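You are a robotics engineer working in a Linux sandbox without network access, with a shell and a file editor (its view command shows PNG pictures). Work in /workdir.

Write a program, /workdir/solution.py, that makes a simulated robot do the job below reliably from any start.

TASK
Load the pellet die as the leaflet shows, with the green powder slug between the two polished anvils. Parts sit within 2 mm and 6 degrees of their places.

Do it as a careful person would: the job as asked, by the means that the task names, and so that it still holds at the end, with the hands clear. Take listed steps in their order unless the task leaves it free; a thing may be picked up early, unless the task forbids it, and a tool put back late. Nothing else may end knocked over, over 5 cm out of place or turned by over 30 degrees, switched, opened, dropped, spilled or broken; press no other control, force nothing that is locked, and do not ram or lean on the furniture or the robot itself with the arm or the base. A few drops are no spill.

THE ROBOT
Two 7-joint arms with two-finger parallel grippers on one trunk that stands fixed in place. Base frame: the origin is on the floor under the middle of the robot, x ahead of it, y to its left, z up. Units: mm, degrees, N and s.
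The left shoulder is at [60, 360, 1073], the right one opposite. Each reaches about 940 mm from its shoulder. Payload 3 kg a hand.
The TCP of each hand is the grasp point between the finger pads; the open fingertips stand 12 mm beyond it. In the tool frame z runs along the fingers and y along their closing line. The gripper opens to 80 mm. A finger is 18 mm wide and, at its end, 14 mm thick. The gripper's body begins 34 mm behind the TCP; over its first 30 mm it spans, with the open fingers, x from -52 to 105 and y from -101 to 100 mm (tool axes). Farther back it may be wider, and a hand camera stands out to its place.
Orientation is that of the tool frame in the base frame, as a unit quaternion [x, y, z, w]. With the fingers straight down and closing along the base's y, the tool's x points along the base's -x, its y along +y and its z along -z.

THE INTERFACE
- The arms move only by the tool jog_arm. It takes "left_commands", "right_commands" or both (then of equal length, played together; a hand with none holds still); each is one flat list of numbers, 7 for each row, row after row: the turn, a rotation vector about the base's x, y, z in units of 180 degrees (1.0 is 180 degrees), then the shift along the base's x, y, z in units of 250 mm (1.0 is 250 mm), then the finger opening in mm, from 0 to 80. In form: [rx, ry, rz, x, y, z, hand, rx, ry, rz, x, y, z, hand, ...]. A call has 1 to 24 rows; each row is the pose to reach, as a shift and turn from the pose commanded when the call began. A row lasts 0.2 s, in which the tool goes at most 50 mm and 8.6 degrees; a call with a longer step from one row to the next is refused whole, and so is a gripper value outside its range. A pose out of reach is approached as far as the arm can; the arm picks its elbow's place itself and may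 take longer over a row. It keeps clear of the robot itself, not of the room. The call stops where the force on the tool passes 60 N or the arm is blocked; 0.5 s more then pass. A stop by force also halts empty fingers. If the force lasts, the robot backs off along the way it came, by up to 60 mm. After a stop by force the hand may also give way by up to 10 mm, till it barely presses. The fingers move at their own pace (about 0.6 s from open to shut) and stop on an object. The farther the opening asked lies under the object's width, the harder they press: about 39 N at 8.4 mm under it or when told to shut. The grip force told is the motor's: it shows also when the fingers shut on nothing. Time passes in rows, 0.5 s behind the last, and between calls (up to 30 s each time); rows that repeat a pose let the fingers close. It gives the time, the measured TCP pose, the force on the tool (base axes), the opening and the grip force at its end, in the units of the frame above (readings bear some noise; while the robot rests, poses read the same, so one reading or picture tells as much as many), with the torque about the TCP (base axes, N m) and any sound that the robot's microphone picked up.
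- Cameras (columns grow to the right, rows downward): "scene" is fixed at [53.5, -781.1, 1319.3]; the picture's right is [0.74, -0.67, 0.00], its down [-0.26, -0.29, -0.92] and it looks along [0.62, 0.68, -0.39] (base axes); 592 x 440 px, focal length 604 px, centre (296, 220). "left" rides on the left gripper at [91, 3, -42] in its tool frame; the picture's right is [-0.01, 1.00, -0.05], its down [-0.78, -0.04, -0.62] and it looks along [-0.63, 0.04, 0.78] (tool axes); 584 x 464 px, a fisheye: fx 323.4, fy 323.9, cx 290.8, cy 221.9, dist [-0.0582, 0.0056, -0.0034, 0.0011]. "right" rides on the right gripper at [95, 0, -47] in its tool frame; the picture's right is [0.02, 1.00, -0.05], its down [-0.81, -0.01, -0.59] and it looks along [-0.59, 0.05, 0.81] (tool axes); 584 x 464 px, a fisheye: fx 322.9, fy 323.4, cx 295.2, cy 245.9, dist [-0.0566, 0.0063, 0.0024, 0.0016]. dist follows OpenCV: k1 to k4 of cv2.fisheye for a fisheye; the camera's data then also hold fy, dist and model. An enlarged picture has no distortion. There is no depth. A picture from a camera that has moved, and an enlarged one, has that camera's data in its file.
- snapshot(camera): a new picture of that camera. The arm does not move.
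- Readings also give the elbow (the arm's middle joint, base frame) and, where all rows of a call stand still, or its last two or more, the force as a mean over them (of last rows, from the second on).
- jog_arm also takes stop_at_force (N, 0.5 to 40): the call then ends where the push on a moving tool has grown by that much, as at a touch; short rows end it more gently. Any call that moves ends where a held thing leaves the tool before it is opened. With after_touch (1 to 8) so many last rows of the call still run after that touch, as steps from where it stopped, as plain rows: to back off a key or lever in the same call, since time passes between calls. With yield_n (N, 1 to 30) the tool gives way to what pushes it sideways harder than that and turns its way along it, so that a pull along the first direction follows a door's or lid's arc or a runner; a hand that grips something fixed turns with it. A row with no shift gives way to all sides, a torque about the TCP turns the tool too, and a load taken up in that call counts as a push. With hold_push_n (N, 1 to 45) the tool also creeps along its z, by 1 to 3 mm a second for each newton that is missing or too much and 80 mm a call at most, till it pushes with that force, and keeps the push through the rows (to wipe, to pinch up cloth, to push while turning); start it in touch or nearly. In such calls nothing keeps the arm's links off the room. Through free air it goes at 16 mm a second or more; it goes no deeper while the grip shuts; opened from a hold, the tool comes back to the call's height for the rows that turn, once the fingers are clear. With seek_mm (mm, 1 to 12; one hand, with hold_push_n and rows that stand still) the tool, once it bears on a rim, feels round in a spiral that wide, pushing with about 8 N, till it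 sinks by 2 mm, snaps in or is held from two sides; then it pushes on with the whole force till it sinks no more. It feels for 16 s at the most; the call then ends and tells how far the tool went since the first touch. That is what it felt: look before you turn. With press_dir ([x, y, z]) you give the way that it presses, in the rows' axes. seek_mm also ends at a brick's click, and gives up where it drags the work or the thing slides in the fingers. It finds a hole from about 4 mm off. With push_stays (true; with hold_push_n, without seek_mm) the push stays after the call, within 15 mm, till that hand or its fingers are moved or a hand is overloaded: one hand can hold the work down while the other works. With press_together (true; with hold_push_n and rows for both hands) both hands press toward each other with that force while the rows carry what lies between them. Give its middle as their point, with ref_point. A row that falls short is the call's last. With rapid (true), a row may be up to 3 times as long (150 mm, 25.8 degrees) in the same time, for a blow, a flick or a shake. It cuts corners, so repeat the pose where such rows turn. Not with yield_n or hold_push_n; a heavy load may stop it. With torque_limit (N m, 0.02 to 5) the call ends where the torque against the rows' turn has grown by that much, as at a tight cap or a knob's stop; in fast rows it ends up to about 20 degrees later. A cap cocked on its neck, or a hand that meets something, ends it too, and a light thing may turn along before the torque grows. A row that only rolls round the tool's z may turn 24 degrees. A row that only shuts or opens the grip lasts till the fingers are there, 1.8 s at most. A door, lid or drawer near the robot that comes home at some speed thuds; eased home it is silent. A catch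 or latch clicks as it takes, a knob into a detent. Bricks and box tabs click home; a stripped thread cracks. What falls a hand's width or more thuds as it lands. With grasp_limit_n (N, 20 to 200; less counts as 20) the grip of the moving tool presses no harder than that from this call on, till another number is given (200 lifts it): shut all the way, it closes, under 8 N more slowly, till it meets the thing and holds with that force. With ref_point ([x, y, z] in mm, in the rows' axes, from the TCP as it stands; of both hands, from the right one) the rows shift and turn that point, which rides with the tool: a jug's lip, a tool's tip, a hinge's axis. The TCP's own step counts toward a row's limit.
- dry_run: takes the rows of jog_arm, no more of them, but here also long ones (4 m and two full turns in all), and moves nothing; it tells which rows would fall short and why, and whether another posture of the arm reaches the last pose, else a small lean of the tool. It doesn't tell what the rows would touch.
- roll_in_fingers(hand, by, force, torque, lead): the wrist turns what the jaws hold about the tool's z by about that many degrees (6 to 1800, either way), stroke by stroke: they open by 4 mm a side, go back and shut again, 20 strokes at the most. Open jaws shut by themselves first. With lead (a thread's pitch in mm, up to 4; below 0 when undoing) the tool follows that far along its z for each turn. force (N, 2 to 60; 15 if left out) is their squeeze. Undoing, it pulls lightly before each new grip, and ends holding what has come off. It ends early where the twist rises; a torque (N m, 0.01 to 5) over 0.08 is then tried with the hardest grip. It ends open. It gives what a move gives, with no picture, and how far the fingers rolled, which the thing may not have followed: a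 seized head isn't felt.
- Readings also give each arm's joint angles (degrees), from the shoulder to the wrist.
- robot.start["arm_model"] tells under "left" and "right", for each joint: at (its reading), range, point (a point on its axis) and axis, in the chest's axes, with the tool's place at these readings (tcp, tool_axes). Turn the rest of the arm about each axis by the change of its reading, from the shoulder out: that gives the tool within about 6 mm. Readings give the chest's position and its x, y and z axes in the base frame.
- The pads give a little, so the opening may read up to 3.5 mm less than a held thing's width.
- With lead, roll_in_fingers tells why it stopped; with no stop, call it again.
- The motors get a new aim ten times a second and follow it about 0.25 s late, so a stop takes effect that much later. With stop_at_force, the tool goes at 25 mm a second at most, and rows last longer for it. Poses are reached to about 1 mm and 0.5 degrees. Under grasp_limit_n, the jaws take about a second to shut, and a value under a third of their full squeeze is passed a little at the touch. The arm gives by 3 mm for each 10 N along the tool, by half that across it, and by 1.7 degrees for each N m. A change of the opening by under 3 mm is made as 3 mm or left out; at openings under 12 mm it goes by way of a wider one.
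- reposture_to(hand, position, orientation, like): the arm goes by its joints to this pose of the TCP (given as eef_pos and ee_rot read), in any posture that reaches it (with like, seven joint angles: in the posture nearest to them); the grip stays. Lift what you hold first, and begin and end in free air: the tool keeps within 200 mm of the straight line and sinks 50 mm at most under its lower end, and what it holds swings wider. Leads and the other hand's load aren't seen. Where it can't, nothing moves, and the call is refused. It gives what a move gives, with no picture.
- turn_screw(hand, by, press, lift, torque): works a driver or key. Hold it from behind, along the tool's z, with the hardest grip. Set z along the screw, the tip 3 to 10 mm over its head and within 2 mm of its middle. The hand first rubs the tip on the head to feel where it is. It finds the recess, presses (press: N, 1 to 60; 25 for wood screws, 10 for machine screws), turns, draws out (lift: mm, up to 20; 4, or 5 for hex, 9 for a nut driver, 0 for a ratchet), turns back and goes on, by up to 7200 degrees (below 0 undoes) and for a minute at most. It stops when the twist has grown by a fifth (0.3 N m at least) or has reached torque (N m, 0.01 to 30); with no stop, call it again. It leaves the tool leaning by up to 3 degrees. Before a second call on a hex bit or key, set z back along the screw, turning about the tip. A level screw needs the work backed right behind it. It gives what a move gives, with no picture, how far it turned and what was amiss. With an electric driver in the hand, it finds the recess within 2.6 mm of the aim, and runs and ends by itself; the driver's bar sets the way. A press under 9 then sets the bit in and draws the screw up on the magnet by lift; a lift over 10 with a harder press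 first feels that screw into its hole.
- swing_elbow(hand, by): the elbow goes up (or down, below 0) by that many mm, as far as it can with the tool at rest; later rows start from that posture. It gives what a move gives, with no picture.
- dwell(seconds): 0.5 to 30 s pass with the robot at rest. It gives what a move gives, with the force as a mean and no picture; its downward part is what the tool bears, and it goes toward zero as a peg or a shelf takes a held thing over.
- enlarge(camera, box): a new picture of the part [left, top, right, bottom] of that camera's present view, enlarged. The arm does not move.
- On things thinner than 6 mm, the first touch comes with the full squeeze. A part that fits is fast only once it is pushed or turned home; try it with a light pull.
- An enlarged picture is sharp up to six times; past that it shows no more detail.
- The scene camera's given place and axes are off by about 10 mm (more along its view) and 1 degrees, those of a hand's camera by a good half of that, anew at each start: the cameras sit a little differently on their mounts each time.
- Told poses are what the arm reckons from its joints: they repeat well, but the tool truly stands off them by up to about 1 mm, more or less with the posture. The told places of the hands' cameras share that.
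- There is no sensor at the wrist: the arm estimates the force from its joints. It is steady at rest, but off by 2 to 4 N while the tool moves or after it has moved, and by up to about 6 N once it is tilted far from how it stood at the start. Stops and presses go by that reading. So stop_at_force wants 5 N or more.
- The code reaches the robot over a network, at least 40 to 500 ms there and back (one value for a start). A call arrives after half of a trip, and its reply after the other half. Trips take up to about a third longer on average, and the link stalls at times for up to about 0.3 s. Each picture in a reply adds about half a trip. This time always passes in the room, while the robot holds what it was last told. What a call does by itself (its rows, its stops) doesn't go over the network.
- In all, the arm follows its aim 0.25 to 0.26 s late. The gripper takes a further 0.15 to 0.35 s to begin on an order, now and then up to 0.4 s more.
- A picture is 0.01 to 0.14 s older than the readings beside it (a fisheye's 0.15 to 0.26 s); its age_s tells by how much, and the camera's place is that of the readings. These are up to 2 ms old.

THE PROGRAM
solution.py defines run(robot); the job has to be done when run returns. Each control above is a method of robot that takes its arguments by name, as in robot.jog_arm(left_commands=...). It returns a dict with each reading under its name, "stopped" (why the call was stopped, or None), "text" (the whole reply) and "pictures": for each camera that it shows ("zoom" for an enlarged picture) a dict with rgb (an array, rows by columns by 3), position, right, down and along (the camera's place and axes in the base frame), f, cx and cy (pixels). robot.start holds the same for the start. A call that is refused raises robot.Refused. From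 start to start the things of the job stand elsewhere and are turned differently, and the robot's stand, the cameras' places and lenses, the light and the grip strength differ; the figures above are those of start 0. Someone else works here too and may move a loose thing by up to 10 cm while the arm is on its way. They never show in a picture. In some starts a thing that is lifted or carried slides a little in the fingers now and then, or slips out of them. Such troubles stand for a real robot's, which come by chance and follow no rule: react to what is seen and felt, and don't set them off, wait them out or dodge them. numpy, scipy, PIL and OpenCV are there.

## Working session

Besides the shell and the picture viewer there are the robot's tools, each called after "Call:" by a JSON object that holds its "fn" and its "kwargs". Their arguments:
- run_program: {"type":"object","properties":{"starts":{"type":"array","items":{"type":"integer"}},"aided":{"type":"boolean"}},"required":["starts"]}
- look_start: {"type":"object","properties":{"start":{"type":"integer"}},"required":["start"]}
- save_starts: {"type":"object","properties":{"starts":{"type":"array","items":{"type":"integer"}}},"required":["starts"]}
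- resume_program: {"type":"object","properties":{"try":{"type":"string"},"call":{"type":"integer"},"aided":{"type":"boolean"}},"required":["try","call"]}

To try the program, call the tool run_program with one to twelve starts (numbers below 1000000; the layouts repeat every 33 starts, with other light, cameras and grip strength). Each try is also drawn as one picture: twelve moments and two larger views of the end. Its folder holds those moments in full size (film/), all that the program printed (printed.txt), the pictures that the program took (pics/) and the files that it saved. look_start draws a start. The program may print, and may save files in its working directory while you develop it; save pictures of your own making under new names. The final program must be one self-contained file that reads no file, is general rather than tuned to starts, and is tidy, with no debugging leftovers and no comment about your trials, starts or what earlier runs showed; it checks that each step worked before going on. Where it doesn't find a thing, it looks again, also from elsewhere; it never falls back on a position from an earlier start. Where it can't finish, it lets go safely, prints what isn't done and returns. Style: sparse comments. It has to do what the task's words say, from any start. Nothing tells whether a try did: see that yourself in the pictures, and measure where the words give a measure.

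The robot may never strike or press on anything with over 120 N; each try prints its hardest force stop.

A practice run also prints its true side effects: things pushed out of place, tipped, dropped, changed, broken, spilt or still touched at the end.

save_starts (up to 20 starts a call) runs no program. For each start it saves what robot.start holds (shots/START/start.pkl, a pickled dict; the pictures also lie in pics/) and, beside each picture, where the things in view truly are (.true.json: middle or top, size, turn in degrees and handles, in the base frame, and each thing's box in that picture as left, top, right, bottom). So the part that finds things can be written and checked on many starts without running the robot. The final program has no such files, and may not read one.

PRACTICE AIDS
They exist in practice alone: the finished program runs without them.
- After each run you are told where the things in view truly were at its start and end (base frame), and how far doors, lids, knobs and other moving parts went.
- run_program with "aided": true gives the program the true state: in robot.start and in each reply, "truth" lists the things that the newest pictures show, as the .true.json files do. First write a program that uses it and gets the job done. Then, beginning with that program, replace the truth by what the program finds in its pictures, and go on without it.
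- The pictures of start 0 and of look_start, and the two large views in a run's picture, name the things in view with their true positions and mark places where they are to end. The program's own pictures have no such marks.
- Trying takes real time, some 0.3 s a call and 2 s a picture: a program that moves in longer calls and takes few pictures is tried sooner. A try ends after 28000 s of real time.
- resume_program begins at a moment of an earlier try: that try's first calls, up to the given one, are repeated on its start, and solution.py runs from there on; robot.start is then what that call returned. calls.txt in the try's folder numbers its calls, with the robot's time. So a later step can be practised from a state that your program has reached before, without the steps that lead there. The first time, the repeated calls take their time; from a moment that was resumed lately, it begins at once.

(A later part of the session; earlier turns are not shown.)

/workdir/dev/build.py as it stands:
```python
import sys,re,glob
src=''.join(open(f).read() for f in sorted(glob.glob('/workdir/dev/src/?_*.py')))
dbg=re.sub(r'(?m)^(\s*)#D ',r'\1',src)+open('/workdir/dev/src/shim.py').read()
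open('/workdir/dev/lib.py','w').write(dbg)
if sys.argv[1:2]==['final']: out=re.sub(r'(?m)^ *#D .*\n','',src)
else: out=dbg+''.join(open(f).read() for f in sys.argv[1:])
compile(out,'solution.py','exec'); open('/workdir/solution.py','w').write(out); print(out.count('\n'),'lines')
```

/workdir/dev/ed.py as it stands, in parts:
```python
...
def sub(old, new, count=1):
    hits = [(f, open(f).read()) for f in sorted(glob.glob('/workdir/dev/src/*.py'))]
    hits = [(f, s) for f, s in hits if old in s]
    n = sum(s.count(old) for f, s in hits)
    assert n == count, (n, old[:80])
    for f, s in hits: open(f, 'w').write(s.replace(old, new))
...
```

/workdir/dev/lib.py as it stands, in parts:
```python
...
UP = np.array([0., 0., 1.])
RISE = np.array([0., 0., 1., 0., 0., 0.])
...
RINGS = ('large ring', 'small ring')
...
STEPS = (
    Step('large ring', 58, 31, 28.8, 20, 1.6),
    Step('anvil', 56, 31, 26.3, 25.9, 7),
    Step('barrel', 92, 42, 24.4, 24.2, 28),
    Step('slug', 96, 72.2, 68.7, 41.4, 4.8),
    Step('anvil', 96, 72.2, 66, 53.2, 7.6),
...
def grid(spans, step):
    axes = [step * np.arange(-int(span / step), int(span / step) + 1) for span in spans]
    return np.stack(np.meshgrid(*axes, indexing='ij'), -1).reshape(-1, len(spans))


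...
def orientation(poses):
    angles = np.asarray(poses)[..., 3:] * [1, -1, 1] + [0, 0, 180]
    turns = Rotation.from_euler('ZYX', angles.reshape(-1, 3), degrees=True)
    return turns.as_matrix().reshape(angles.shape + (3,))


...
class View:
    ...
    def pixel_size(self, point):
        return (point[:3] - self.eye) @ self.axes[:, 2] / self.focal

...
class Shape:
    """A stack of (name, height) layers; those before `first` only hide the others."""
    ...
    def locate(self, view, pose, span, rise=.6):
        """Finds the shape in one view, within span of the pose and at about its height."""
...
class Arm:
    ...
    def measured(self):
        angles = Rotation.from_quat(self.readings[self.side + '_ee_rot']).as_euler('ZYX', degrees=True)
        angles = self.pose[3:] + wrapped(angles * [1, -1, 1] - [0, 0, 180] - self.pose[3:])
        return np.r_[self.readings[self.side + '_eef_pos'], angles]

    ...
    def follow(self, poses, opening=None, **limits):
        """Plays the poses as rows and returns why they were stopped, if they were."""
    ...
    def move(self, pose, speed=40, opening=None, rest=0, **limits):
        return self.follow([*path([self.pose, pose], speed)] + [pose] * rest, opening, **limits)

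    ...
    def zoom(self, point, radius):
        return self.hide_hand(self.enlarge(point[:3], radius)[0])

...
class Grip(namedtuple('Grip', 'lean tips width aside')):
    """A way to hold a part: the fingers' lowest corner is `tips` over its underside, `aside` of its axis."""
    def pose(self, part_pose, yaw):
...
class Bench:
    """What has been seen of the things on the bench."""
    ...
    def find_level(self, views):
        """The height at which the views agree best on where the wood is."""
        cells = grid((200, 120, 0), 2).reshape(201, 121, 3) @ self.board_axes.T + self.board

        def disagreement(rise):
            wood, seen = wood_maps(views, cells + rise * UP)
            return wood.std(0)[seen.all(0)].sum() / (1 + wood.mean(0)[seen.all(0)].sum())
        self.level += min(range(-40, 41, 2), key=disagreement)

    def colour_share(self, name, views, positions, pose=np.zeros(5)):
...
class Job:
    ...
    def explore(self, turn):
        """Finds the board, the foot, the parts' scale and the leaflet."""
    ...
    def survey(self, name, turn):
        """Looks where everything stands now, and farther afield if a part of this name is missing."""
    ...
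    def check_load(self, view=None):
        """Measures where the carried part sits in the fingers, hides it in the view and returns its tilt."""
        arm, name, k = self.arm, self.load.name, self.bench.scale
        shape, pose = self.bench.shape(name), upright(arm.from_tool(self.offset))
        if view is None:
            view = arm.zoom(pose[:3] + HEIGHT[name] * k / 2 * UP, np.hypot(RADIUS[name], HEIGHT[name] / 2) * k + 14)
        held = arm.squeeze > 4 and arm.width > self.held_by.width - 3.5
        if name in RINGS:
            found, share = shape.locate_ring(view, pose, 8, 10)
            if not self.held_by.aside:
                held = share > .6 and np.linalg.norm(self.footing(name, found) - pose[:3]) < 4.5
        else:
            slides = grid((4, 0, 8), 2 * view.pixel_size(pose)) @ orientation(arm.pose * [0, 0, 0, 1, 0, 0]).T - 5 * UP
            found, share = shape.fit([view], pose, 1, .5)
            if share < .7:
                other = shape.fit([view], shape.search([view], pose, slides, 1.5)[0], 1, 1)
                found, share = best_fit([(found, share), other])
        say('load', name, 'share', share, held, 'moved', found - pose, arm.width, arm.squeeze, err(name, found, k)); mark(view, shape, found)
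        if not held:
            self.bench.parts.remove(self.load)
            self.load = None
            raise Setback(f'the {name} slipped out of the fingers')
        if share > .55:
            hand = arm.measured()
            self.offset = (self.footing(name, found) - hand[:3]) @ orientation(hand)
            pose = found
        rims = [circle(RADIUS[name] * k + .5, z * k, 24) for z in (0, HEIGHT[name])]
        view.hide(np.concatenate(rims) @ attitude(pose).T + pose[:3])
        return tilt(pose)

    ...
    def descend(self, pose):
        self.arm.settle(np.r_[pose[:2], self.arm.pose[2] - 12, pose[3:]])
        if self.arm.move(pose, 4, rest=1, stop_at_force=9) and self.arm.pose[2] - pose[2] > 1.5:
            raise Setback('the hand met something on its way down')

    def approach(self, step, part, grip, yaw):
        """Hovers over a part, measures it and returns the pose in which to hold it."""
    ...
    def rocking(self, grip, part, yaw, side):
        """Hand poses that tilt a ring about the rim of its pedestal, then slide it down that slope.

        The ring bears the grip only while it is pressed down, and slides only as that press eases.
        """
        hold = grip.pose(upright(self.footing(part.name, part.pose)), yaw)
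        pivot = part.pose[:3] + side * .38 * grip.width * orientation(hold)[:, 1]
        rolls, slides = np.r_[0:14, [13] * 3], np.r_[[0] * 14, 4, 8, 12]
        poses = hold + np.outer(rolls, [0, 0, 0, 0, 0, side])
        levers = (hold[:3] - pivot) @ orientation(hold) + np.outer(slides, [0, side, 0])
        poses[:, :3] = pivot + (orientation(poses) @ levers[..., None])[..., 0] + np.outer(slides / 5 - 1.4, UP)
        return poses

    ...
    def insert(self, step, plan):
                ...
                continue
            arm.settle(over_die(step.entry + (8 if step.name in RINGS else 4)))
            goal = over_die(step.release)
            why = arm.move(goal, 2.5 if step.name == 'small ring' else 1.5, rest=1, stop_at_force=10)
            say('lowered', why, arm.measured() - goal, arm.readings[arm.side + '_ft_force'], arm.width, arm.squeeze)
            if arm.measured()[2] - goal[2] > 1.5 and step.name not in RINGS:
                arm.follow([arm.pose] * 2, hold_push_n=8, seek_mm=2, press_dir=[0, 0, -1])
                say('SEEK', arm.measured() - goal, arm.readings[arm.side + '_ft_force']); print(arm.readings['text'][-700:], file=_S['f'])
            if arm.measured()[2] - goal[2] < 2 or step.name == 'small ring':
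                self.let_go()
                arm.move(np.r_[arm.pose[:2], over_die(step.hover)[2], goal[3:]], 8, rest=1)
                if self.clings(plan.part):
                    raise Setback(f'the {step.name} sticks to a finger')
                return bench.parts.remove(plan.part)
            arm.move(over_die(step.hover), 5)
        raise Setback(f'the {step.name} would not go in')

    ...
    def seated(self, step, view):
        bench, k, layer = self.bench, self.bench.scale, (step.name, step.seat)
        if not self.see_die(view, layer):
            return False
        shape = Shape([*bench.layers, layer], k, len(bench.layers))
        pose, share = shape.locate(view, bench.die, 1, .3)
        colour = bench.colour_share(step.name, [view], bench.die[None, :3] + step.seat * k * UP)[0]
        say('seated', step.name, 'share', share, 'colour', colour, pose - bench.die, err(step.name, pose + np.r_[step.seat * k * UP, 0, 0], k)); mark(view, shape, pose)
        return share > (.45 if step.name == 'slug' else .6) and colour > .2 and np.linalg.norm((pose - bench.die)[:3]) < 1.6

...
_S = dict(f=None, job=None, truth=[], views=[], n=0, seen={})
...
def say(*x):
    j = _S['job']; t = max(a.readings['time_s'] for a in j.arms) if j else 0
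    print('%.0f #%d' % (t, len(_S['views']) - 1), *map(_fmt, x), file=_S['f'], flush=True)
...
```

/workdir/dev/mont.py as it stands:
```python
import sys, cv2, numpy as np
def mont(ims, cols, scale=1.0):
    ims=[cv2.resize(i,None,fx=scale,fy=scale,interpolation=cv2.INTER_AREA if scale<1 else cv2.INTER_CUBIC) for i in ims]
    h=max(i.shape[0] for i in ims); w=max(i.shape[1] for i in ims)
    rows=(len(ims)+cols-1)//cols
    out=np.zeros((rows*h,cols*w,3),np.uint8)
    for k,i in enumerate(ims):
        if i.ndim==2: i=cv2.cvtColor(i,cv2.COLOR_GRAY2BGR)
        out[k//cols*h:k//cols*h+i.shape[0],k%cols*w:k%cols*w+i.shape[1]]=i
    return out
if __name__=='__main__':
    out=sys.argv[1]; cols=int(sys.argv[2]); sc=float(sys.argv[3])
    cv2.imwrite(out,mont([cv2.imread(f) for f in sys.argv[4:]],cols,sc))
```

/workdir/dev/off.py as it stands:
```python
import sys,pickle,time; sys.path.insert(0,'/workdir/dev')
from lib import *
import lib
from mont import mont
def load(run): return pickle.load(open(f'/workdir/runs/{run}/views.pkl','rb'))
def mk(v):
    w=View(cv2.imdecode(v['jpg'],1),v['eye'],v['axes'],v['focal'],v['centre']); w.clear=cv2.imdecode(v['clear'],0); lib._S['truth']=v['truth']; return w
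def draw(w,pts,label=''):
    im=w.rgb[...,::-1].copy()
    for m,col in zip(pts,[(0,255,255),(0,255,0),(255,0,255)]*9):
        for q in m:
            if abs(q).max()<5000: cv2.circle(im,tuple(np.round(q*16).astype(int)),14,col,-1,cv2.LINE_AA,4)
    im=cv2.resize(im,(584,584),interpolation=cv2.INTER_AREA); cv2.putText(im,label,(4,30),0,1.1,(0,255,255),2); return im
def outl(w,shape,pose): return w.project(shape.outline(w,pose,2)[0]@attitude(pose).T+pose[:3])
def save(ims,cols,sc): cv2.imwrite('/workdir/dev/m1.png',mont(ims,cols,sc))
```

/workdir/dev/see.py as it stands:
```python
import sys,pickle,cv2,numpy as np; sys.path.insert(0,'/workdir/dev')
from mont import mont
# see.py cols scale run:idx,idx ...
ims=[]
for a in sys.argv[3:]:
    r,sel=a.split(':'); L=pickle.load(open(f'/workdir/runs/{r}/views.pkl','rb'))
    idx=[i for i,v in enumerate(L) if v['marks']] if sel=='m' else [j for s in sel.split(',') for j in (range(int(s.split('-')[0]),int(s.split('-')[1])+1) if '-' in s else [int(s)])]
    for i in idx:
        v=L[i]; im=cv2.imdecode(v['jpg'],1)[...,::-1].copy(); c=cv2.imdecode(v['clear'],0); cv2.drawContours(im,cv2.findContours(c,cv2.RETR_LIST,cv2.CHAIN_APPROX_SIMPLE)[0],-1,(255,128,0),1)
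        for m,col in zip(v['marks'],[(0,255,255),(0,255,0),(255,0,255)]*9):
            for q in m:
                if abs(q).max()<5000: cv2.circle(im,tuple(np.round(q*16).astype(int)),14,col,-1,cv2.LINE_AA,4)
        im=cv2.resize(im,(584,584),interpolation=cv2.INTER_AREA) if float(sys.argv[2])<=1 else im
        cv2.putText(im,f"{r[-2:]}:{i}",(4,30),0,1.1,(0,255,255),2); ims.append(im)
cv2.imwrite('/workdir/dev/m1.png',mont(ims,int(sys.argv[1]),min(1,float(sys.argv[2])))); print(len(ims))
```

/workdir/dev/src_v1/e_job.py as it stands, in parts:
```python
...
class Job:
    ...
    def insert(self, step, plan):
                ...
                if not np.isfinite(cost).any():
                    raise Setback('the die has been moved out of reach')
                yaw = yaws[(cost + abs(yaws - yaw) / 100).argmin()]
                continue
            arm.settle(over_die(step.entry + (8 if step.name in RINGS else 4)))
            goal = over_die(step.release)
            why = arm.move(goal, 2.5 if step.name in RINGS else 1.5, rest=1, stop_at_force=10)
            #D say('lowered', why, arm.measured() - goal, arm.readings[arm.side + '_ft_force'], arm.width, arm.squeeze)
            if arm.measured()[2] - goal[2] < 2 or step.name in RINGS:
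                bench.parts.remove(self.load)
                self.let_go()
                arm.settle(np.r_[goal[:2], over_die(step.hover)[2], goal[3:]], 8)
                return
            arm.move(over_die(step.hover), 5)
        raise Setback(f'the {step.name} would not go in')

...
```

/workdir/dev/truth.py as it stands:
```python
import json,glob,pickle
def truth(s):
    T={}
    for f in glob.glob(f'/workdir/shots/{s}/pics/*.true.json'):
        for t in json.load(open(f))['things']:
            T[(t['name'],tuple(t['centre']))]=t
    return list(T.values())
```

```bash
cd /workdir && cat dev/plan_t.py; cat dev/ed.py; ls shots | tr '\n' ' '; cat dev/x_cyc.py
```

```text
from off import *
from truth import truth
import io
lib._S['f']=io.StringIO()
class R: pass
def mkjob(s):
    r=R(); r.start=pickle.load(open(f'/workdir/shots/{s}/start.pkl','rb')); j=Job(r); j.arm=j.arms[0]; b=j.bench; T=truth(s); N={v:k for k,v in lib._NM.items()}
    g=lambda n:[t for t in T if t['name']==n]
    if not g('die parts board') or not g('die leaflet') or sum(t['name'] in N for t in T)<8: return None
    f=g('die foot')[0]; k=b.scale=f['size'][0]/80; b.level=f['centre'][2]-15.5*k
    b.die=upright(np.r_[f['centre'][:2],b.level]+8.6*k*heading(f['yaw']-90)); t=g('die parts board')[0]
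    b.board=np.r_[t['centre'][:2],b.level+10]; b.board_axes=np.stack([heading(t['yaw']),heading(t['yaw']+90),UP],1); b.board_size=np.array(t['size'][:2])
    for t in T:
        n=N.get(t['name'])
        if n and n!='foot':
            p=upright(np.array(t['centre'],float))
            if n in RINGS: b.posts[n]=(p[:3]-b.board)@b.board_axes*[1,1,0]
            p[2]=b.surface(p); b.parts.append(Part(n,p))
    t=g('die leaflet')[0]; axes=np.stack([heading(t['yaw']+90),heading(t['yaw']),UP]); corner=np.r_[t['centre'][:2],b.level]-np.array([96.5,210,0])@axes
    pts=easel()@axes+corner; b.leaflet=np.c_[pts,np.full(len(pts),7.)]
    return j
if __name__=='__main__':
  for s in map(int,sys.argv[1:]) if sys.argv[1:] else range(33):
    j=mkjob(s)
    if not j: continue
    b=j.bench; o=''; t=time.time()
    for st in STEPS:
        for i in range(3):
            if st.name=='large ring' and i==0:
                p=[p for p in b.parts if p.name==st.name][0]; d=unit((b.board-p.pose[:3])*[1,1,0]); p.pose=np.r_[p.pose[:3]+14*d,-20*d[1],20*d[0]]
            try: p=j.plan(st)
            except Setback: o+=' %s/INF'%st.name[:2]; b.parts.remove([p for p in b.parts if p.name==st.name][0]); break
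            j.arm=p.arm; o+=' %s/%s%d/%.0f%s'%(st.name[:2],p.arm.side[0],p.grip.lean,p.cost,'>' if p.spot is not None else '')
            if p.spot is None: b.parts.remove(p.part); break
            p.part.pose=p.spot
        b.layers.append((st.name,st.seat))
    print(s,o,'%.0fs'%(time.time()-t),flush=True)
import glob
def sub(old, new, count=1):
    hits = [(f, open(f).read()) for f in sorted(glob.glob('/workdir/dev/src/*.py'))]
    hits = [(f, s) for f, s in hits if old in s]
    n = sum(s.count(old) for f, s in hits)
    assert n == count, (n, old[:80])
    for f, s in hits: open(f, 'w').write(s.replace(old, new))
def between(start, end, new):
    """replace from start (inclusive) up to end (exclusive)"""
    hits = [(f, open(f).read()) for f in sorted(glob.glob('/workdir/dev/src/*.py'))]
    hits = [(f, s) for f, s in hits if start in s]
    assert len(hits) == 1 and hits[0][1].count(start) == 1, (len(hits), start)
    f, s = hits[0]; i = s.index(start); j = s.index(end, i + 1)
    open(f, 'w').write(s[:i] + new + s[j:])
0 1 10 11 12 13 14 15 16 17 18 19 2 20 21 22 23 24 25 26 27 28 29 3 30 31 32 33 34 35 4 5 6 7 8 9 
def TR(job, n='large seal ring'):
    t = [t for t in job.arm.readings['truth'] if t['name'] == n]
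    return np.r_[t[0]['centre'], t[0]['tilt'], t[0]['yaw']] if t else np.zeros(5)
def retry(job, f):
    for _ in range(4):
        try: return f()
        except Setback as e:
            say('X   setback', e); job.recover()
            if _S['part'] not in job.bench.parts: job.bench.parts.append(_S['part'])
            t = TR(job); _S['part'].pose[:2] = t[:2]
    raise Setback('stuck')
def experiment(job):
    job.explore(0); job.survey('large ring', 0)
    b, step = job.bench, STEPS[0]; k = b.scale
    part = _S['part'] = [p for p in b.parts if p.name == 'large ring'][0]
    PROFILES['post'] = [(0, 0), (23, 0), (23, 8), (15.5, 8), (15.5, 12), (0, 12)]
    post = Shape([('post', 0)], 1.)
    def carry(spots):
        plan = cheapest(p for s in spots for p in job.plans(step, part, part.pose, s))
        if not np.isfinite(plan.cost): raise Setback('no plan')
        job.use(plan.arm); job.pick(step, plan); return plan
    for cycle in range(8):
        for n in range(6):
            b0 = TR(job, 'die barrel')
            retry(job, lambda: job.tip_ring(step, part))
            say('X', cycle, n, _S['tipped'], 'tilt %.0f true %d' % (tilt(part.pose), TR(job)[3]), 'drift', (TR(job, 'die barrel') - b0)[:2])
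            if tilt(part.pose) > 4.5: break
        seen = part.pose.copy()
        plan = retry(job, lambda: carry(b.free_spots(part.name)[:4]))
        w = job.arm.width, job.arm.squeeze
        job.set_down(plan.spot, plan.place_yaw)
        job.arm.zoom(plan.spot[:3], 50); say('X    down', w, TR(job)[2] - b.level - 10, TR(job)[3:])
        job.travel(Grip(0, 0, 0, 0).pose(upright(seen), plan.pick_yaw) + 40 * RISE)
        p0 = upright(np.r_[seen[:2], b.level + 10.5]); v = job.arm.zoom(p0[:3] + 8 * UP, 50)
        p, share = post.locate(v, p0, 20); p, share = post.fit([v], p, .3, stretch=.03, reaches=(6, 4, 3, 2)); mark(v, post, p)
        b.board[:2] += (p[:3] - b.post(part.name))[:2]
        home = upright(p[:3] + 8 * UP)
        plan = retry(job, lambda: carry([home])); arm = job.arm; w = arm.width, arm.squeeze
        job.travel(job.aim(home[:3] + 24 * UP, plan.place_yaw)); job.check_load()
        arm.settle(job.aim(home[:3] + 10 * UP, plan.place_yaw)); arm.move(job.aim(home[:3] + 1.8 * UP, plan.place_yaw), 1.5, rest=1)
        job.let_go(); arm.move(arm.pose + 30 * RISE, 8); part.pose = home; part.misses = 0
        arm.zoom(home[:3], 50); say('X    back', w, share, TR(job)[2] - b.level - 18, TR(job)[3:])
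```

```bash
cd /workdir/dev && cat > e1.py <<'E'
from ed import *
sub("if arm.measured()[2] - goal[2] < 2 or step.name == 'small ring':", "if arm.measured()[2] - goal[2] < 2 or step.name in RINGS:")
sub('''"""The height at which the views agree best on where the wood is."""''', '''"""Finds where the views agree best on the wood; the parts on it make that seem 9 mm too high."""''')
sub("self.level += min(range(-40, 41, 2), key=disagreement)", "self.level += min(range(-30, 51, 2), key=disagreement) - 9")
sub("slides = grid((4, 0, 8), 2 * view.pixel_size(pose)) @ orientation(arm.pose * [0, 0, 0, 1, 0, 0]).T - 5 * UP", "slides = grid((4, 0, 12), 2 * view.pixel_size(pose)) @ orientation(arm.pose * [0, 0, 0, 1, 0, 0]).T - 9 * UP")
E
python3 e1.py; python3 build.py; cd ..; for r in 049_start30 049_start15 048_start8 048_start73; do echo $r; grep -E "TIP|tipped|inspect large" runs/$r/out.txt | awk '/TIP/{printf "\n%s %s %s ",$2,$8,$9} /tipped/{printf "%s %s %s %s %s | ",$4,$5,$6,$7,$8} /inspect/{i=index($0,"ERR"); printf "%s %s %s %s %s; ",$5,$6,$8,$9,substr($0,i)}' | cut -c1-200; echo; done
```

```text
1501 lines
049_start30

#41 147.4 -1 ring [721.8 872.6 -0.0 ERR[-0.2 0.1 -0.7] yaw 2; 48.00 10.20 [2.10 2.70 2.30] | ring [721.9 872.5 -0.0 ERR[-0.1 0.8 -0.9] yaw 2; 
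#45 203.4 -1 ring [722.0 872.9 -0.1 ERR[-0.0 0.4 -0.5] yaw 2; 45.40 0.100 [2.20 -1.500 0.800] | ring [721.3 872.7 -0.1 ERR[0.3 -0.7 -0.6] yaw 3; 
#49 203.5 -1 ring [721.1 872.7 -0.1 ERR[0.1 -0.4 -0.6] yaw 3; 48.80 11.50 [-0.900 -0.200 4.40] | ring [720.7 872.7 -0.1 ERR[-0.4 -0.6 -0.6] yaw 5; 
#53 203.4 -1 ring [720.4 872.8 -0.1 ERR[-0.6 -0.6 -0.5] yaw 5; 48.00 3.40 [-2.50 -0.900 1.200] | ring [720.7 872.4 -0.1 ERR[-0.3 -0.1 -0.9] yaw 3; 
#57 203.5 -1 ring [720.8 872.9 -0.1 ERR[-0.2 -0.2 -0.4] yaw 3; 46.60 0.000 [-1.000 -0.400 -0.200] | ring [719.3 873.8 2.3 ERR[0.2 -0.3 0.5] tilt 2 yaw -1; 
#61 203.9 -1 ring [719.2 873.6 2.4 ERR[0.2 -0.3 0.3] tilt 2 yaw -1; 46.70 0.000 [1.300 0.800 2.90] | ring [719.9 872.8 -0.1 ERR[-0.1 -0.4 -0.5] yaw 6; 
#65 148.1 -1 ring [719.5 872.7 -0.0 ERR[-0.5 -0.1 -0.7] yaw 6; 37.40 1.000 [-0.800 -0.300 -0.300] | ring [721.8 872.9 -0.1 ERR[-0.2 0.1 -0.5] yaw 5; 
#69 148.3 -1 ring [721.7 872.5 -0.0 ERR[-0.3 0.1 -0.8] yaw 5; 47.80 10.10 [-0.500 0.700 0.400] | ring [721.1 872.8 -0.0 ERR[0.1 0.4 -0.5] yaw 7; 
#73 148.3 -1 ring [721.3 872.6 -0.0 ERR[0.3 0.6 -0.7] yaw 7; 47.90 9.40 [2.20 1.200 0.400] | ring [721.2 872.7 -0.0 ERR[-0.8 0.3 -0.6] yaw 8; 
#77 148.3 -1 ring [721.2 872.7 -0.0 ERR[-0.8 0.2 -0.6] yaw 8; 37.60 0.000 [-1.600 -1.100 0.300] | ring [724.2 872.6 -0.1 ERR[-0.8 -0.5 -0.7] yaw 7; 
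#81 148.6 -1 ring [724.3 872.6 -0.0 ERR[-0.7 -0.4 -0.7] yaw 7; 49.00 5.90 [-0.300 0.600 2.10] | ring [722.6 872.6 -0.0 ERR[-0.4 -0.3 -0.7] yaw 12; 
#85 148.6 -1 ring [722.7 872.6 -0.0 ERR[-0.3 -0.1 -0.7] yaw 12; 44.90 0.000 [0.100 1.400 1.500] | ring [723.5 872.7 -0.0 ERR[-0.5 0.2 -0.6] yaw 12; 
#89 148.8 -1 ring [723.5 872.5 -0.0 ERR[-0.5 0.3 -0.8] yaw 12; 37.40 0.400 [1.400 -0.500 0.000] | ring [725.2 872.5 -0.0 ERR[-0.8 0.5 -0.8] yaw 12; 
#93 148.8 -1 ring [725.2 872.7 -0.0 ERR[-0.8 0.5 -0.6] yaw 12; 44.80 0.500 [0.400 -0.300 0.700] | ring [726.4 872.7 -0.0 ERR[-0.6 0.5 -0.6] yaw 13; 
#97 148.9 -1 ring [726.3 872.6 -0.0 ERR[-0.7 0.4 -0.7] yaw 13; 47.00 17.10 [0.400 -1.000 0.800] | ring [736.2 872.4 -7.4 ERR[-0.0 0.5 -0.0] tilt 18 yaw 46; ring [736.1 872.4 -7.3 ERR[-0.1 0.5 -0.0] ti
#154 251.4 [0 

049_start15

#11 215.5 -1 ring [652.8 860.1 -0.1 ERR[-0.1 -0.2 -0.3] yaw -168; 46.10 0.100 [1.000 -0.300 -0.300] | ring [651.2 860.3 -0.1 ERR[0.2 0.2 -0.1] yaw -164; 
#15 223.3 -1 ring [651.3 859.8 -0.1 ERR[0.3 0.2 -0.5] yaw -164; 46.40 1.700 [2.90 -3.10 -0.800] | ring [650.9 860.2 -0.1 ERR[-0.1 0.2 -0.1] yaw -165; 
#19 223.4 -1 ring [650.7 860.1 -0.1 ERR[-0.3 0.1 -0.3] yaw -165; 46.10 0.000 [0.800 -1.500 -0.500] | ring [650.2 859.6 -0.1 ERR[0.2 -0.0 -0.8] yaw -166; 
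#23 223.5 -1 ring [650.3 860.1 -0.1 ERR[0.3 -0.1 -0.2] yaw -166; 46.10 0.000 [1.200 -1.100 0.000] | ring [650.4 860.1 -0.1 ERR[0.4 0.8 -0.2] yaw -167; 
#27 223.5 -1 ring [650.5 860.1 -0.1 ERR[0.5 0.5 -0.3] yaw -167; 46.10 0.000 [0.000 -1.300 0.000] | ring [649.8 860.0 -0.1 ERR[-0.2 0.2 -0.4] yaw -166; 
#31 223.5 -1 ring [650.1 859.9 -0.1 ERR[0.1 0.3 -0.4] yaw -166; 46.10 0.100 [1.200 -1.100 0.100] | ring [649.4 859.0 -0.1 ERR[0.4 0.7 -1.4] yaw -167; 
#35 223.6 -1 ring [649.5 860.0 -0.1 ERR[0.5 0.3 -0.4] yaw -167; 46.10 0.100 [0.100 -0.300 -0.600] | ring [648.8 860.0 -0.1 ERR[-0.2 -0.0 -0.4] yaw -169; 
#39 223.6 -1 ring [649.1 860.0 -0.1 ERR[0.1 -0.0 -0.4] yaw -169; 46.10 0.200 [-0.500 -1.300 1.000] | ring [655.4 859.8 14.8 ERR[-0.1 -0.1 -0.7] tilt 18 yaw -169; ring [655.6 860.0 14.8 ERR[0.1 -0.0 -0

048_start8

#11 214.4 -1 ring [700.9 873.9 0.0 ERR[-0.1 0.8 -0.4] yaw 0; 45.90 0.100 [1.000 -1.400 -0.300] | ring [700.4 874.1 -0.0 ERR[0.4 0.3 -0.2] yaw -1; 
#15 214.4 -1 ring [700.2 873.7 0.0 ERR[0.2 0.5 -0.6] yaw -1; 45.50 0.100 [-0.600 -1.800 -1.700] | ring [699.2 873.9 0.0 ERR[0.2 0.5 -0.4] yaw -2; 
#19 214.5 -1 ring [699.3 874.0 0.0 ERR[0.4 0.6 -0.3] yaw -2; 45.50 0.900 [-0.500 -2.80 0.300] | ring [698.6 874.2 0.0 ERR[-0.4 0.9 -0.1] yaw -2; 
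#23 214.6 -1 ring [698.7 873.8 0.0 ERR[-0.3 1.0 -0.5] yaw -2; 45.90 1.300 [0.300 -2.10 -0.600] | ring [700.1 873.9 -0.0 ERR[0.1 0.7 -0.4] yaw -3; 
#27 214.6 -1 ring [699.8 874.1 0.0 ERR[-0.2 1.0 -0.2] yaw -3; 46.50 0.200 [-0.800 -1.700 -0.700] | ring [699.3 873.8 0.1 ERR[0.3 0.6 -0.5] yaw -3; 
#31 214.7 -1 ring [699.4 874.0 -0.0 ERR[0.4 0.7 -0.4] yaw -3; 46.50 0.100 [-1.100 -1.600 0.300] | ring [704.0 874.2 12.7 ERR[-0.6 0.5 -0.2] tilt 16 yaw -5; ring [704.1 874.1 12.8 ERR[-0.4 0.5 -0.3] ti

048_start73

#11 197.3 -1 ring [757.4 878.4 0.0 ERR[0.4 -0.3 -0.2] yaw 168; 39.00 0.800 [1.600 -0.500 -0.600] | ring [757.4 878.7 0.5 ERR[1.4 0.5 0.0] tilt 1 yaw 171; 
#15 197.2 -1 ring [757.2 878.6 0.4 ERR[1.2 0.6 -0.1] tilt 1 yaw 171; 38.80 0.300 [-0.700 0.300 0.000] | ring [757.2 879.0 0.9 ERR[1.2 0.3 0.4] tilt 1 yaw 171; 
#19 197.4 -1 ring [756.5 878.6 0.9 ERR[0.5 0.2 -0.0] tilt 1 yaw 171; 39.00 1.400 [2.20 -1.700 -0.600] | ring [756.6 878.4 1.4 ERR[0.6 0.7 -1.2] tilt 2 yaw 171; 
#23 197.5 -1 ring [756.4 878.7 1.4 ERR[0.4 0.6 -0.9] tilt 2 yaw 171; 39.00 0.400 [0.800 -0.300 -0.200] | ring [756.0 878.7 1.9 ERR[1.0 -0.6 -0.9] tilt 2 yaw 171; 
#27 197.6 -1 ring [755.9 878.6 1.9 ERR[0.9 -0.3 -1.0] tilt 2 yaw 171; 39.00 0.600 [0.900 -0.400 -0.300] | ring [755.4 879.0 2.6 ERR[0.5 0.4 -0.7] tilt 3 yaw 171; 
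#31 197.6 -1 ring [755.4 879.1 2.6 ERR[0.5 0.4 -0.5] tilt 3 yaw 171; 43.00 9.90 [-0.500 0.700 3.20] | ring [759.2 878.4 23.1 ERR[0.6 -0.3 -0.4] tilt 25 yaw 174; ring [759.1 878.8 23.1 ERR[0.5 0.0 -0.1
#98 251.1 [0 
#99 83.13 [-8 
```

```bash
cd /workdir/dev && cat > t12.py <<'E'
from off import *
import glob,io
lib._S['f']=io.StringIO()
res={}
for d in sorted(glob.glob('/workdir/runs/04[89]_*')):
    L=load(d.split('/')[-1])
    for v in L:
        if len(v['fits'])==2 and v['fits'][1][1]>0 and v['n']<7:
            n=v['n']; w=mk(v); b=Bench(); b.scale=k=v['k']; b.die=v['fits'][0][2]
            b.layers+= [(s.name,s.seat) for s in STEPS[:n]]; st=STEPS[n]
            sh=Shape([*b.layers,(st.name,st.seat)],k,len(b.layers)); p,s=sh.locate(w,b.die,1,.3)
            c=b.colour_share(st.name,[w],b.die[None,:3]+st.seat*k*UP)[0]
            res.setdefault(n,[]).append((s,c,np.linalg.norm((p-b.die)[:3])))
for n,r in res.items(): print(STEPS[n].name,' '.join('%.2f/%.1f/%.1f'%x for x in sorted(r)[::-1][:8]))
E
python3 t12.py; cd ..; grep -h "seated" runs/04[89]_start*/out.txt | sed -E 's/.* seated (.*) share (\S+) colour (\S+) \[(\S+) (\S+) (\S+) .*/\1|\2|\4|\5|\6/' | awk -F'|' '$2>.5{d=sqrt($3*$3+$4*$4+$5*$5); if(!($1 in m)||$2<m[$1])m[$1]=$2; if(d>x[$1])x[$1]=d} END{for(k in m)print k,m[k],x[k]}'
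```

```text
anvil 0.36/1.0/2.0 0.35/1.0/1.7 0.32/1.0/0.1 0.31/1.0/2.7 0.31/1.0/0.9 0.29/1.0/1.6 0.29/1.0/2.0 0.27/1.0/3.6
barrel 0.37/1.0/4.9 0.37/1.0/5.2 0.36/0.8/2.9 0.35/1.0/2.6 0.34/1.0/2.6 0.32/0.5/3.0 0.32/1.0/1.8 0.32/1.0/2.6
slug 0.50/0.0/3.6 0.00/0.0/4.8 0.00/0.0/3.9 0.00/0.0/3.8 0.00/0.0/3.7 0.00/0.0/3.5 0.00/0.0/3.3 0.00/0.0/3.2
anvil 0.81/0.0/1.0 0.81/0.0/1.3 0.79/0.0/1.7 0.77/0.0/0.2 0.71/0.0/0.2 0.70/0.0/1.8 0.69/0.0/0.3 0.69/0.0/1.5
plunger 0.30/0.0/1.9 0.29/1.0/0.6 0.27/1.0/3.1 0.26/1.0/2.2 0.25/0.0/1.4 0.19/0.0/4.1 0.19/0.0/3.3 0.18/0.0/0.3
small ring 0.29/0.0/5.5 0.28/0.0/3.7 0.26/0.0/2.7 0.26/0.0/3.0 0.26/0.0/2.9 0.25/0.0/3.0 0.25/0.0/3.0 0.24/0.0/2.7
barrel 0.931 1.0247
anvil 0.740 0.655744
small ring 0.859 0.768115
plunger 0.802 0.768115
slug 0.564 1.23693
large ring 0.826 0.734847
```

```bash
cd /workdir; for r in runs/04[89]_start*; do echo -n "${r:9} k=$(grep -m1 ' #9 foot' $r/out.txt | awk '{print $NF}') "; grep -E "TIP large|tipped|inspect large|STOP" $r/out.txt | awk '/TIP/{row="-";t=1} t==1&&/STOP/{row=$7} /tipped/{printf "[r%s %s/%.0f ",row,$4,$5; t=2} t==2&&/inspect/{x=0; if(match($0,/tilt [0-9]+/))x=substr($0,RSTART+5,RLENGTH-5); printf "%s°] ",x; t=0}'; echo; done; grep -m2 -B1 -A1 "left the tool" runs/049_start30/calls.txt | cut -c1-400
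```

```text
start18 k=0.925 [r- 41.80/14 22°] 
start26 k=0.988 [r15 41.40/3 0°] [r16 46.00/14 9°] 
start27 k=1.000 [r17 46.40/15 22°] 
start31 k=0.988 [r14 42.40/0 0°] [r17 42.40/0 20°] 
start66 k=0.950 [r10 40.80/1 1°] [r11 40.80/0 2°] [r- 41.20/3 20°] 
start73 k=0.950 [r9 39.00/1 1°] [r9 38.80/0 1°] [r10 39.00/1 2°] [r10 39.00/0 2°] [r11 39.00/1 3°] [r- 43.00/10 25°] 
start78 k=0.963 [r10 41.00/2 1°] [r16 40.30/0 5°] 
start8 k=1.075 [r13 45.90/0 0°] [r15 45.50/0 0°] [r12 45.50/1 0°] [r12 45.90/1 0°] [r16 46.50/0 0°] [r17 46.50/0 16°] 
start10 k=1.038 [r- 48.80/24 21°] 
start11 k=0.925 [r- 43.20/28 24°] 
start15 k=1.062 [r15 46.10/0 0°] [r12 46.40/2 0°] [r15 46.10/0 0°] [r17 46.10/0 0°] [r17 46.10/0 0°] [r15 46.10/0 0°] [r16 46.10/0 0°] [r17 46.10/0 18°] 
start16 k=1.038 [r17 45.00/0 10°] 
start17 k=1.012 [r17 45.00/13 20°] 
start19 k=0.963 [r10 40.80/0 1°] [r10 41.00/1 1°] [r- 42.80/7 24°] 
start20 k=1.038 [r17 45.70/44 20°] 
start24 k=1.075 [r- 47.80/16 20°] 
start28 k=0.938 [r- 43.10/30 24°] 
start30 k=1.075 [r13 48.00/10 0°] [r12 45.40/0 0°] [r13 48.80/12 0°] [r13 48.00/3 0°] [r14 46.60/0 2°] [r15 46.70/0 0°] [r15 37.40/1 0°] [r13 47.80/10 0°] [r14 47.90/9 0°] [r14 37.60/0 0°] [r13 49.00/6 0°] [r14 44.90/0 0°] [r15 37.40/0 0°] [r15 44.80/0 0°] [r15 47.00/17 18°] 
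```

```bash
cd /workdir/dev && python3 - <<'E'
from ed import *
sub("return share > (.45 if step.name == 'slug' else .6) and colour > .2 and np.linalg.norm((pose - bench.die)[:3]) < 1.6",
"""in_place = share > (.45 if step.name == 'slug' else .6) and np.linalg.norm((pose - bench.die)[:3]) < 1.6
        return in_place and (colour > .2 or step.name in RINGS)""")
E
cat > x_part.py <<'E'
def TR(job, n='large seal ring'):
    t = [t for t in job.arm.readings['truth'] if t['name'] == n]
    return np.r_[t[0]['centre'], t[0]['tilt'], t[0]['size']] if t else np.zeros(7)
def experiment(job):
    job.explore(0); job.survey('large ring', 0)
    b, step, arm = job.bench, STEPS[0], job.arm; k = b.scale
    part = [p for p in b.parts if p.name == 'large ring'][0]
    grip = Grip(0, 1.7, 48 * k, 0); yaw = 148 if part.pose[0] > 700 else 220; side = -1
    for n in (1, 4, 6, 8, 10, 12, 14):
        job.descend(job.approach(step, part, grip, yaw)); t0 = TR(job)
        arm.grip(grip.width - 5); w = arm.width, arm.squeeze
        P = job.rocking(grip, part, yaw, side)[:n]
        why = arm.follow(P)
        say('X', n, w, arm.width, arm.squeeze, arm.readings['left_ft_force'], arm.readings['left_wrist_torque'], arm.measured() - P[-1], TR(job) - t0 * [1,1,1,0,0,0,0], (why or '')[11:18])
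        arm.zoom(part.pose[:3], 42); say('X      ', arm.width, arm.squeeze, TR(job) - t0 * [1,1,1,0,0,0,0])
        arm.grip(grip.width + 8); arm.move(arm.pose + 16 * RISE, 5)
E
python3 build.py x_part.py
```

```text
1518 lines
```

Call:
{"fn": "run_program", "kwargs": {"starts": [30,15], "aided": true}}

```text
start 30: the program ran to its end; ended at 163 s after 108 calls; force stops 0; side effects: the hand isn't clear of die seal; picture: runs/050_start30/film.png
truly, at the start (base frame, mm): die foot middle [651.0, -137.0, 872.0], turned 76.0 degrees; large seal ring middle [722.0, 224.0, 876.0], turned 2.0 degrees; polished anvil middle [701.0, 88.0, 874.0], turned -37.0 degrees; die barrel middle [801.0, 213.0, 891.0], turned 23.0 degrees; green powder slug middle [706.0, -1.0, 872.0], turned 32.0 degrees; polished anvil middle [797.0, 69.0, 874.0], turned 143.0 degrees; long plunger middle [784.0, 6.0, 892.0], turned -92.0 degrees; small seal ring middle [718.0, 139.0, 876.0], turned -172.0 degrees; die leaflet middle [704.0, -429.0, 988.0], turned -93.0 degrees; die parts board middle [758.0, 105.0, 866.0], turned -93.0 degrees; balance power switch middle [947.0, 207.0, 905.0], turned to -7.0 degrees (shut -7.0, open 7.0); balance tare button middle [941.0, 70.0, 905.0], slid to -0.0 (shut 0.0, open 3.0)
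truly, at the end (base frame, mm): die foot middle [651.0, -137.0, 872.0], turned 76.0 degrees; large seal ring middle [722.0, 225.0, 876.0], turned -1.0 degrees; polished anvil middle [701.0, 88.0, 874.0], turned -37.0 degrees; die barrel middle [802.0, 213.0, 891.0], turned 23.0 degrees; green powder slug middle [706.0, -2.0, 872.0], turned 32.0 degrees; polished anvil middle [798.0, 69.0, 874.0], turned 143.0 degrees; long plunger middle [784.0, 5.0, 892.0], turned -92.0 degrees; small seal ring middle [718.0, 138.0, 876.0], turned -172.0 degrees; die parts board middle [758.0, 104.0, 866.0], turned -93.0 degrees; balance power switch middle [947.0, 207.0, 905.0], turned to -7.0 degrees (shut -7.0, open 7.0); balance tare button middle [941.0, 70.0, 905.0], slid to -0.0 (shut 0.0, open 3.0); main bench first top drawer middle [805.0, 1.0, 683.0], slid to 0.0 (shut 0.0, open 370.0); glass rod middle [865.0, -88.0, 859.0], turned -93.0 degrees; hot plate stirrer heat dial middle [912.0, -68.0, 914.0], turned to 227.1 degrees (shut 0.0, open 240.0); balance middle [1043.0, 131.0, 892.0], turned -93.0 degrees; balance pan middle [1085.0, 129.0, 939.0], slid to 0.0 (shut -1.0, open 6.0)
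truly, parts that move: balance power switch turns from -7 (shut) to 7 (open) degrees: -7 at the start, -7 to -7 on the way, -7 at the end; balance tare button slides from 0 (shut) to 3 (open) mm: -0 at the start, -0 to -0 on the way, -0 at the end; hot plate stirrer heat dial turns from 0 (shut) to 240 (open) degrees: 227.1 at the start, 227.1 to 227.1 on the way, 227.1 at the end; hot plate stirrer power switch turns from -7 (shut) to 7 (open) degrees: -7 at the start, -7 to -7 on the way, -7 at the end; hot plate stirrer speed dial turns from 0 (shut) to 240 (open) degrees: 176.3 at the start, 176.3 to 176.3 on the way, 176.3 at the end; balance pan slides from -1 (shut) to 6 (open) mm: 0 at the start, 0 to 0 on the way, 0 at the end; main bench first top drawer slides from 0 (shut) to 370 (open) mm: 0 at the start, 0 to 0 on the way, 0 at the end

start 15: the program ran to its end; ended at 125 s after 108 calls; force stops 0; side effects: the hand isn't clear of die seal; picture: runs/050_start15/film.png
truly, at the start (base frame, mm): die foot middle [734.0, -154.0, 860.0], turned 136.0 degrees; large seal ring middle [653.0, 198.0, 863.0], turned -168.0 degrees; polished anvil middle [681.0, 30.0, 861.0], turned -56.0 degrees; die barrel middle [728.0, 220.0, 878.0], turned -2.0 degrees; green powder slug middle [687.0, -41.0, 859.0], turned 161.0 degrees; polished anvil middle [746.0, 58.0, 861.0], turned -14.0 degrees; long plunger middle [782.0, 1.0, 879.0], turned -80.0 degrees; small seal ring middle [666.0, 116.0, 863.0], turned -169.0 degrees; die leaflet middle [671.0, -430.0, 976.0], turned -95.0 degrees; die parts board middle [712.0, 93.0, 854.0], turned -80.0 degrees; chalk suspension tube middle [853.0, -357.0, 894.0], turned -95.0 degrees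; settled oxide tube middle [847.0, -430.0, 894.0], turned -95.0 degrees; wax tube middle [843.0, -467.0, 894.0], turned -95.0 degrees; chalk suspension tube middle [860.0, -284.0, 894.0], turned -95.0 degrees; yellow tube rack middle [852.0, -375.0, 866.0], turned -95.0 degrees; balance power switch middle [924.0, 175.0, 894.0], turned to -7.0 degrees (shut -7.0, open 7.0)
truly, at the end (base frame, mm): die foot middle [734.0, -154.0, 860.0], turned 136.0 degrees; large seal ring middle [651.0, 197.0, 863.0], turned -163.0 degrees; polished anvil middle [681.0, 30.0, 861.0], turned -56.0 degrees; die barrel middle [729.0, 220.0, 878.0], turned -2.0 degrees; green powder slug middle [687.0, -41.0, 859.0], turned 161.0 degrees; polished anvil middle [746.0, 58.0, 861.0], turned -14.0 degrees; long plunger middle [782.0, 1.0, 879.0], turned -80.0 degrees; small seal ring middle [666.0, 116.0, 863.0], turned -169.0 degrees; die parts board middle [712.0, 93.0, 854.0], turned -80.0 degrees; balance power switch middle [924.0, 175.0, 894.0], turned to -7.0 degrees (shut -7.0, open 7.0); main bench first top drawer middle [784.0, -3.0, 671.0], slid to 0.0 (shut 0.0, open 370.0); balance tare button middle [946.0, 34.0, 895.0], slid to -0.0 (shut 0.0, open 3.0); glass rod middle [841.0, -93.0, 847.0], turned -95.0 degrees; balance middle [1038.0, 118.0, 881.0], turned -82.0 degrees; die leaflet middle [671.0, -430.0, 976.0], turned -95.0 degrees; hot plate stirrer heat dial middle [946.0, -107.0, 900.0], turned to 157.3 degrees (shut 0.0, open 240.0)
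truly, parts that move: balance power switch turns from -7 (shut) to 7 (open) degrees: -7 at the start, -7 to -7 on the way, -7 at the end; balance tare button slides from 0 (shut) to 3 (open) mm: -0 at the start, -0 to -0 on the way, -0 at the end; hot plate stirrer heat dial turns from 0 (shut) to 240 (open) degrees: 157.3 at the start, 157.3 to 157.3 on the way, 157.3 at the end; balance pan slides from -1 (shut) to 6 (open) mm: 0 at the start, 0 to 0 on the way, 0 at the end; hot plate stirrer power switch turns from -7 (shut) to 7 (open) degrees: -7 at the start, -7 to -7 on the way, -7 at the end; hot plate stirrer speed dial turns from 0 (shut) to 240 (open) degrees: 144.3 at the start, 144.3 to 144.3 on the way, 144.3 at the end; main bench first top drawer slides from 0 (shut) to 370 (open) mm: 0 at the start, 0 to 0 on the way, 0 at the end
```

```bash
cd /workdir; grep -h -E " X |#9 foot" runs/050_*/out.txt | cut -c1-220; python3 dev/see.py 4 0.55 050_start30:13,17,21,23 050_start15:13,19,23,25
```

```text
31 #9 foot [741.0 -146.5 843.8 -0.0 0.0] 0.864 1.056 ERR[0.7 1.0 0.1] level 841 1.062
47 #12 X 1 [49.70 13.00] 49.70 12.90 [-0.600 -0.600 4.80] [0.430 -0.040 0.080] [-0.3 0.0 1.6 -0.0 -0.1 -0.2] [0.0 0.0 0.0 0.0 51.0 51.0 5.0] 
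47 #13 X       49.70 12.90 [0.0 0.0 0.0 0.0 51.0 51.0 5.0]
59 #14 X 4 [49.70 13.60] 49.70 14.00 [0.500 -0.900 2.30] [0.200 -0.120 -0.130] [0.3 -0.2 1.6 0.0 0.0 0.1] [0.0 0.0 1.0 3.0 51.0 51.0 5.0] 
59 #15 X       49.70 14.00 [0.0 0.0 1.0 3.0 51.0 51.0 5.0]
70 #16 X 6 [49.70 14.10] 49.70 13.40 [1.400 -2.10 1.900] [0.230 -0.110 -0.200] [0.2 -0.3 2.0 0.0 0.0 0.1] [0.0 0.0 2.0 5.0 51.0 51.0 5.0] 
70 #17 X       49.70 13.40 [0.0 0.0 2.0 5.0 51.0 51.0 5.0]
82 #18 X 8 [49.70 13.50] 49.70 13.20 [0.200 0.000 3.70] [0.330 -0.020 -0.220] [0.2 -0.0 1.9 -0.2 -0.1 0.2] [0.0 0.0 2.0 7.0 51.0 51.0 5.0] 
82 #19 X       49.70 13.20 [0.0 -1.0 2.0 7.0 51.0 51.0 5.0]
95 #20 X 10 [49.70 13.80] 49.30 10.90 [-1.500 0.400 5.40] [0.120 -0.050 -0.280] [0.6 -0.1 1.5 -0.3 -0.1 0.3] [1.0 -1.0 3.0 8.0 51.0 51.0 5.0] 
95 #21 X       49.30 10.90 [1.0 -1.0 3.0 8.0 51.0 51.0 5.0]
108 #22 X 12 [50.00 13.90] 49.00 10.50 [0.400 0.000 3.00] [0.270 -0.010 -0.160] [0.3 -0.2 1.3 0.1 0.0 -0.0] [0.0 -1.0 3.0 8.0 51.0 51.0 5.0] 
108 #23 X       49.00 10.50 [0.0 -1.0 3.0 8.0 51.0 51.0 5.0]
122 #24 X 14 [50.00 13.40] 46.10 0.100 [0.400 -0.400 -0.100] [0.350 -0.030 -0.250] [0.1 0.2 -0.3 -0.2 -0.2 0.2] [-2.0 0.0 0.0 0.0 51.0 51.0 5.0] row 14 
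122 #25 X       46.10 0.100 [-2.0 0.0 0.0 0.0 51.0 51.0 5.0]
42 #9 foot [659.8 -139.2 855.5 -0.0 0.0] 0.884 1.079 ERR[-0.2 0.1 0.3] level 857 1.075
64 #12 X 1 [50.80 17.90] 50.80 18.20 [-1.600 -1.700 3.70] [0.110 -0.060 0.100] [0.2 -0.3 1.5 -0.0 -0.0 0.1] [0.0 0.0 0.0 0.0 52.0 52.0 5.0] 
64 #13 X       50.80 18.20 [0.0 0.0 0.0 0.0 52.0 52.0 5.0]
79 #14 X 4 [50.80 16.10] 50.80 15.30 [-0.100 0.800 5.10] [-0.040 -0.010 0.040] [-0.0 -0.3 1.3 0.1 -0.2 0.2] [0.0 -1.0 1.0 3.0 52.0 52.0 5.0] 
79 #15 X       50.80 15.30 [0.0 -1.0 1.0 3.0 52.0 52.0 5.0]
94 #16 X 6 [50.80 17.70] 50.80 17.20 [0.500 0.900 4.50] [-0.090 0.220 0.020] [0.2 0.1 1.7 0.2 -0.0 -0.0] [0.0 -1.0 1.0 5.0 52.0 52.0 5.0] 
94 #17 X       50.80 17.20 [0.0 -1.0 1.0 5.0 52.0 52.0 5.0]
109 #18 X 8 [50.80 17.40] 50.80 17.00 [0.100 0.800 5.00] [-0.200 0.180 0.000] [0.0 0.0 1.3 0.1 0.0 0.2] [0.0 -1.0 2.0 7.0 52.0 52.0 5.0] 
109 #19 X       50.80 17.00 [0.0 -1.0 2.0 7.0 52.0 52.0 5.0]
124 #20 X 10 [50.80 17.20] 50.80 17.30 [-0.900 1.000 3.60] [0.030 -0.010 -0.040] [-0.1 -0.2 1.3 -0.0 -0.1 -0.1] [0.0 0.0 3.0 9.0 52.0 52.0 5.0] 
124 #21 X       50.80 17.30 [0.0 0.0 3.0 9.0 52.0 52.0 5.0]
142 #22 X 12 [50.90 15.40] 50.80 15.70 [1.500 0.800 2.90] [-0.080 0.170 0.050] [0.2 -0.4 1.4 0.0 -0.2 0.1] [-1.0 0.0 3.0 9.0 52.0 52.0 5.0] 
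142 #23 X       50.80 15.70 [-1.0 0.0 3.0 9.0 52.0 52.0 5.0]
159 #24 X 14 [50.90 15.90] 46.00 0.100 [1.300 0.700 1.300] [-0.140 0.170 0.010] [0.2 0.0 0.4 0.0 0.2 -0.2] [0.0 3.0 0.0 0.0 52.0 52.0 5.0] row 14 
159 #25 X       46.00 0.100 [0.0 3.0 0.0 0.0 52.0 52.0 5.0]
8
```

View /workdir/dev/m1.png

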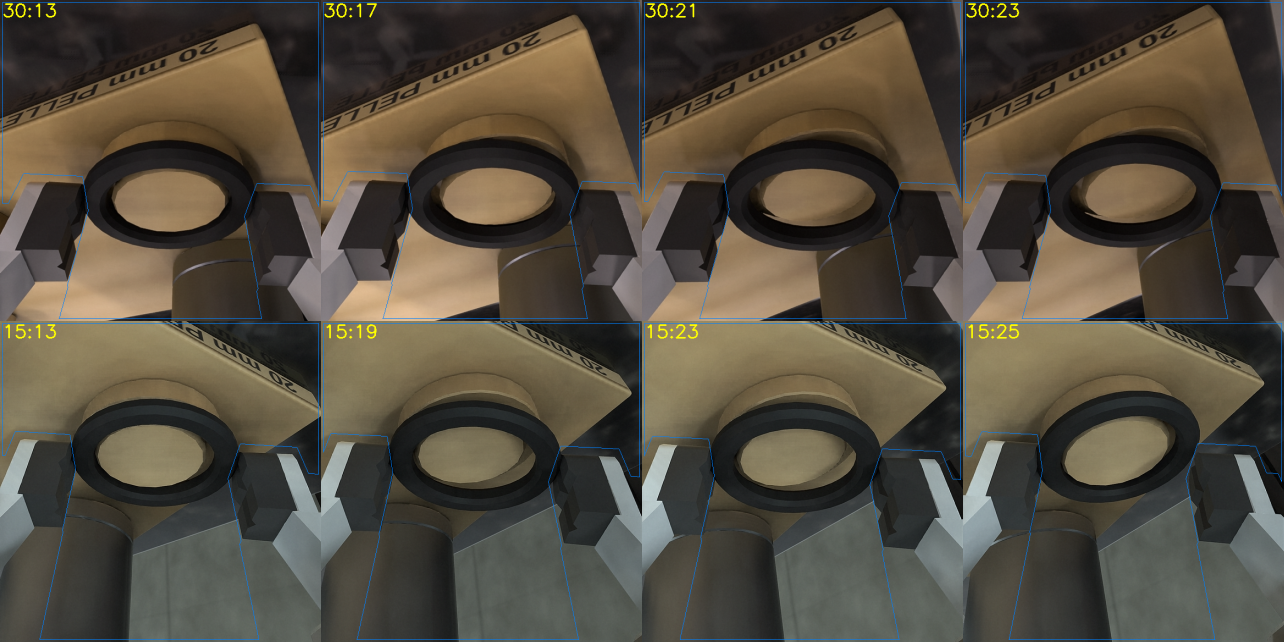

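```bash
cd /workdir/dev && python3 - <<'E'
from ed import *
sub("rolls, slides = np.r_[0:14, [13] * 3], np.r_[[0] * 14, 4, 8, 12]","rolls, slides = np.arange(13), np.r_[[0] * 8, 1, 2, 5, 8, 12]")
E
sed -i 's/for cycle in range(8)/for cycle in range(5)/' x_cyc.py; python3 build.py x_cyc.py
```

```text
1545 lines
```

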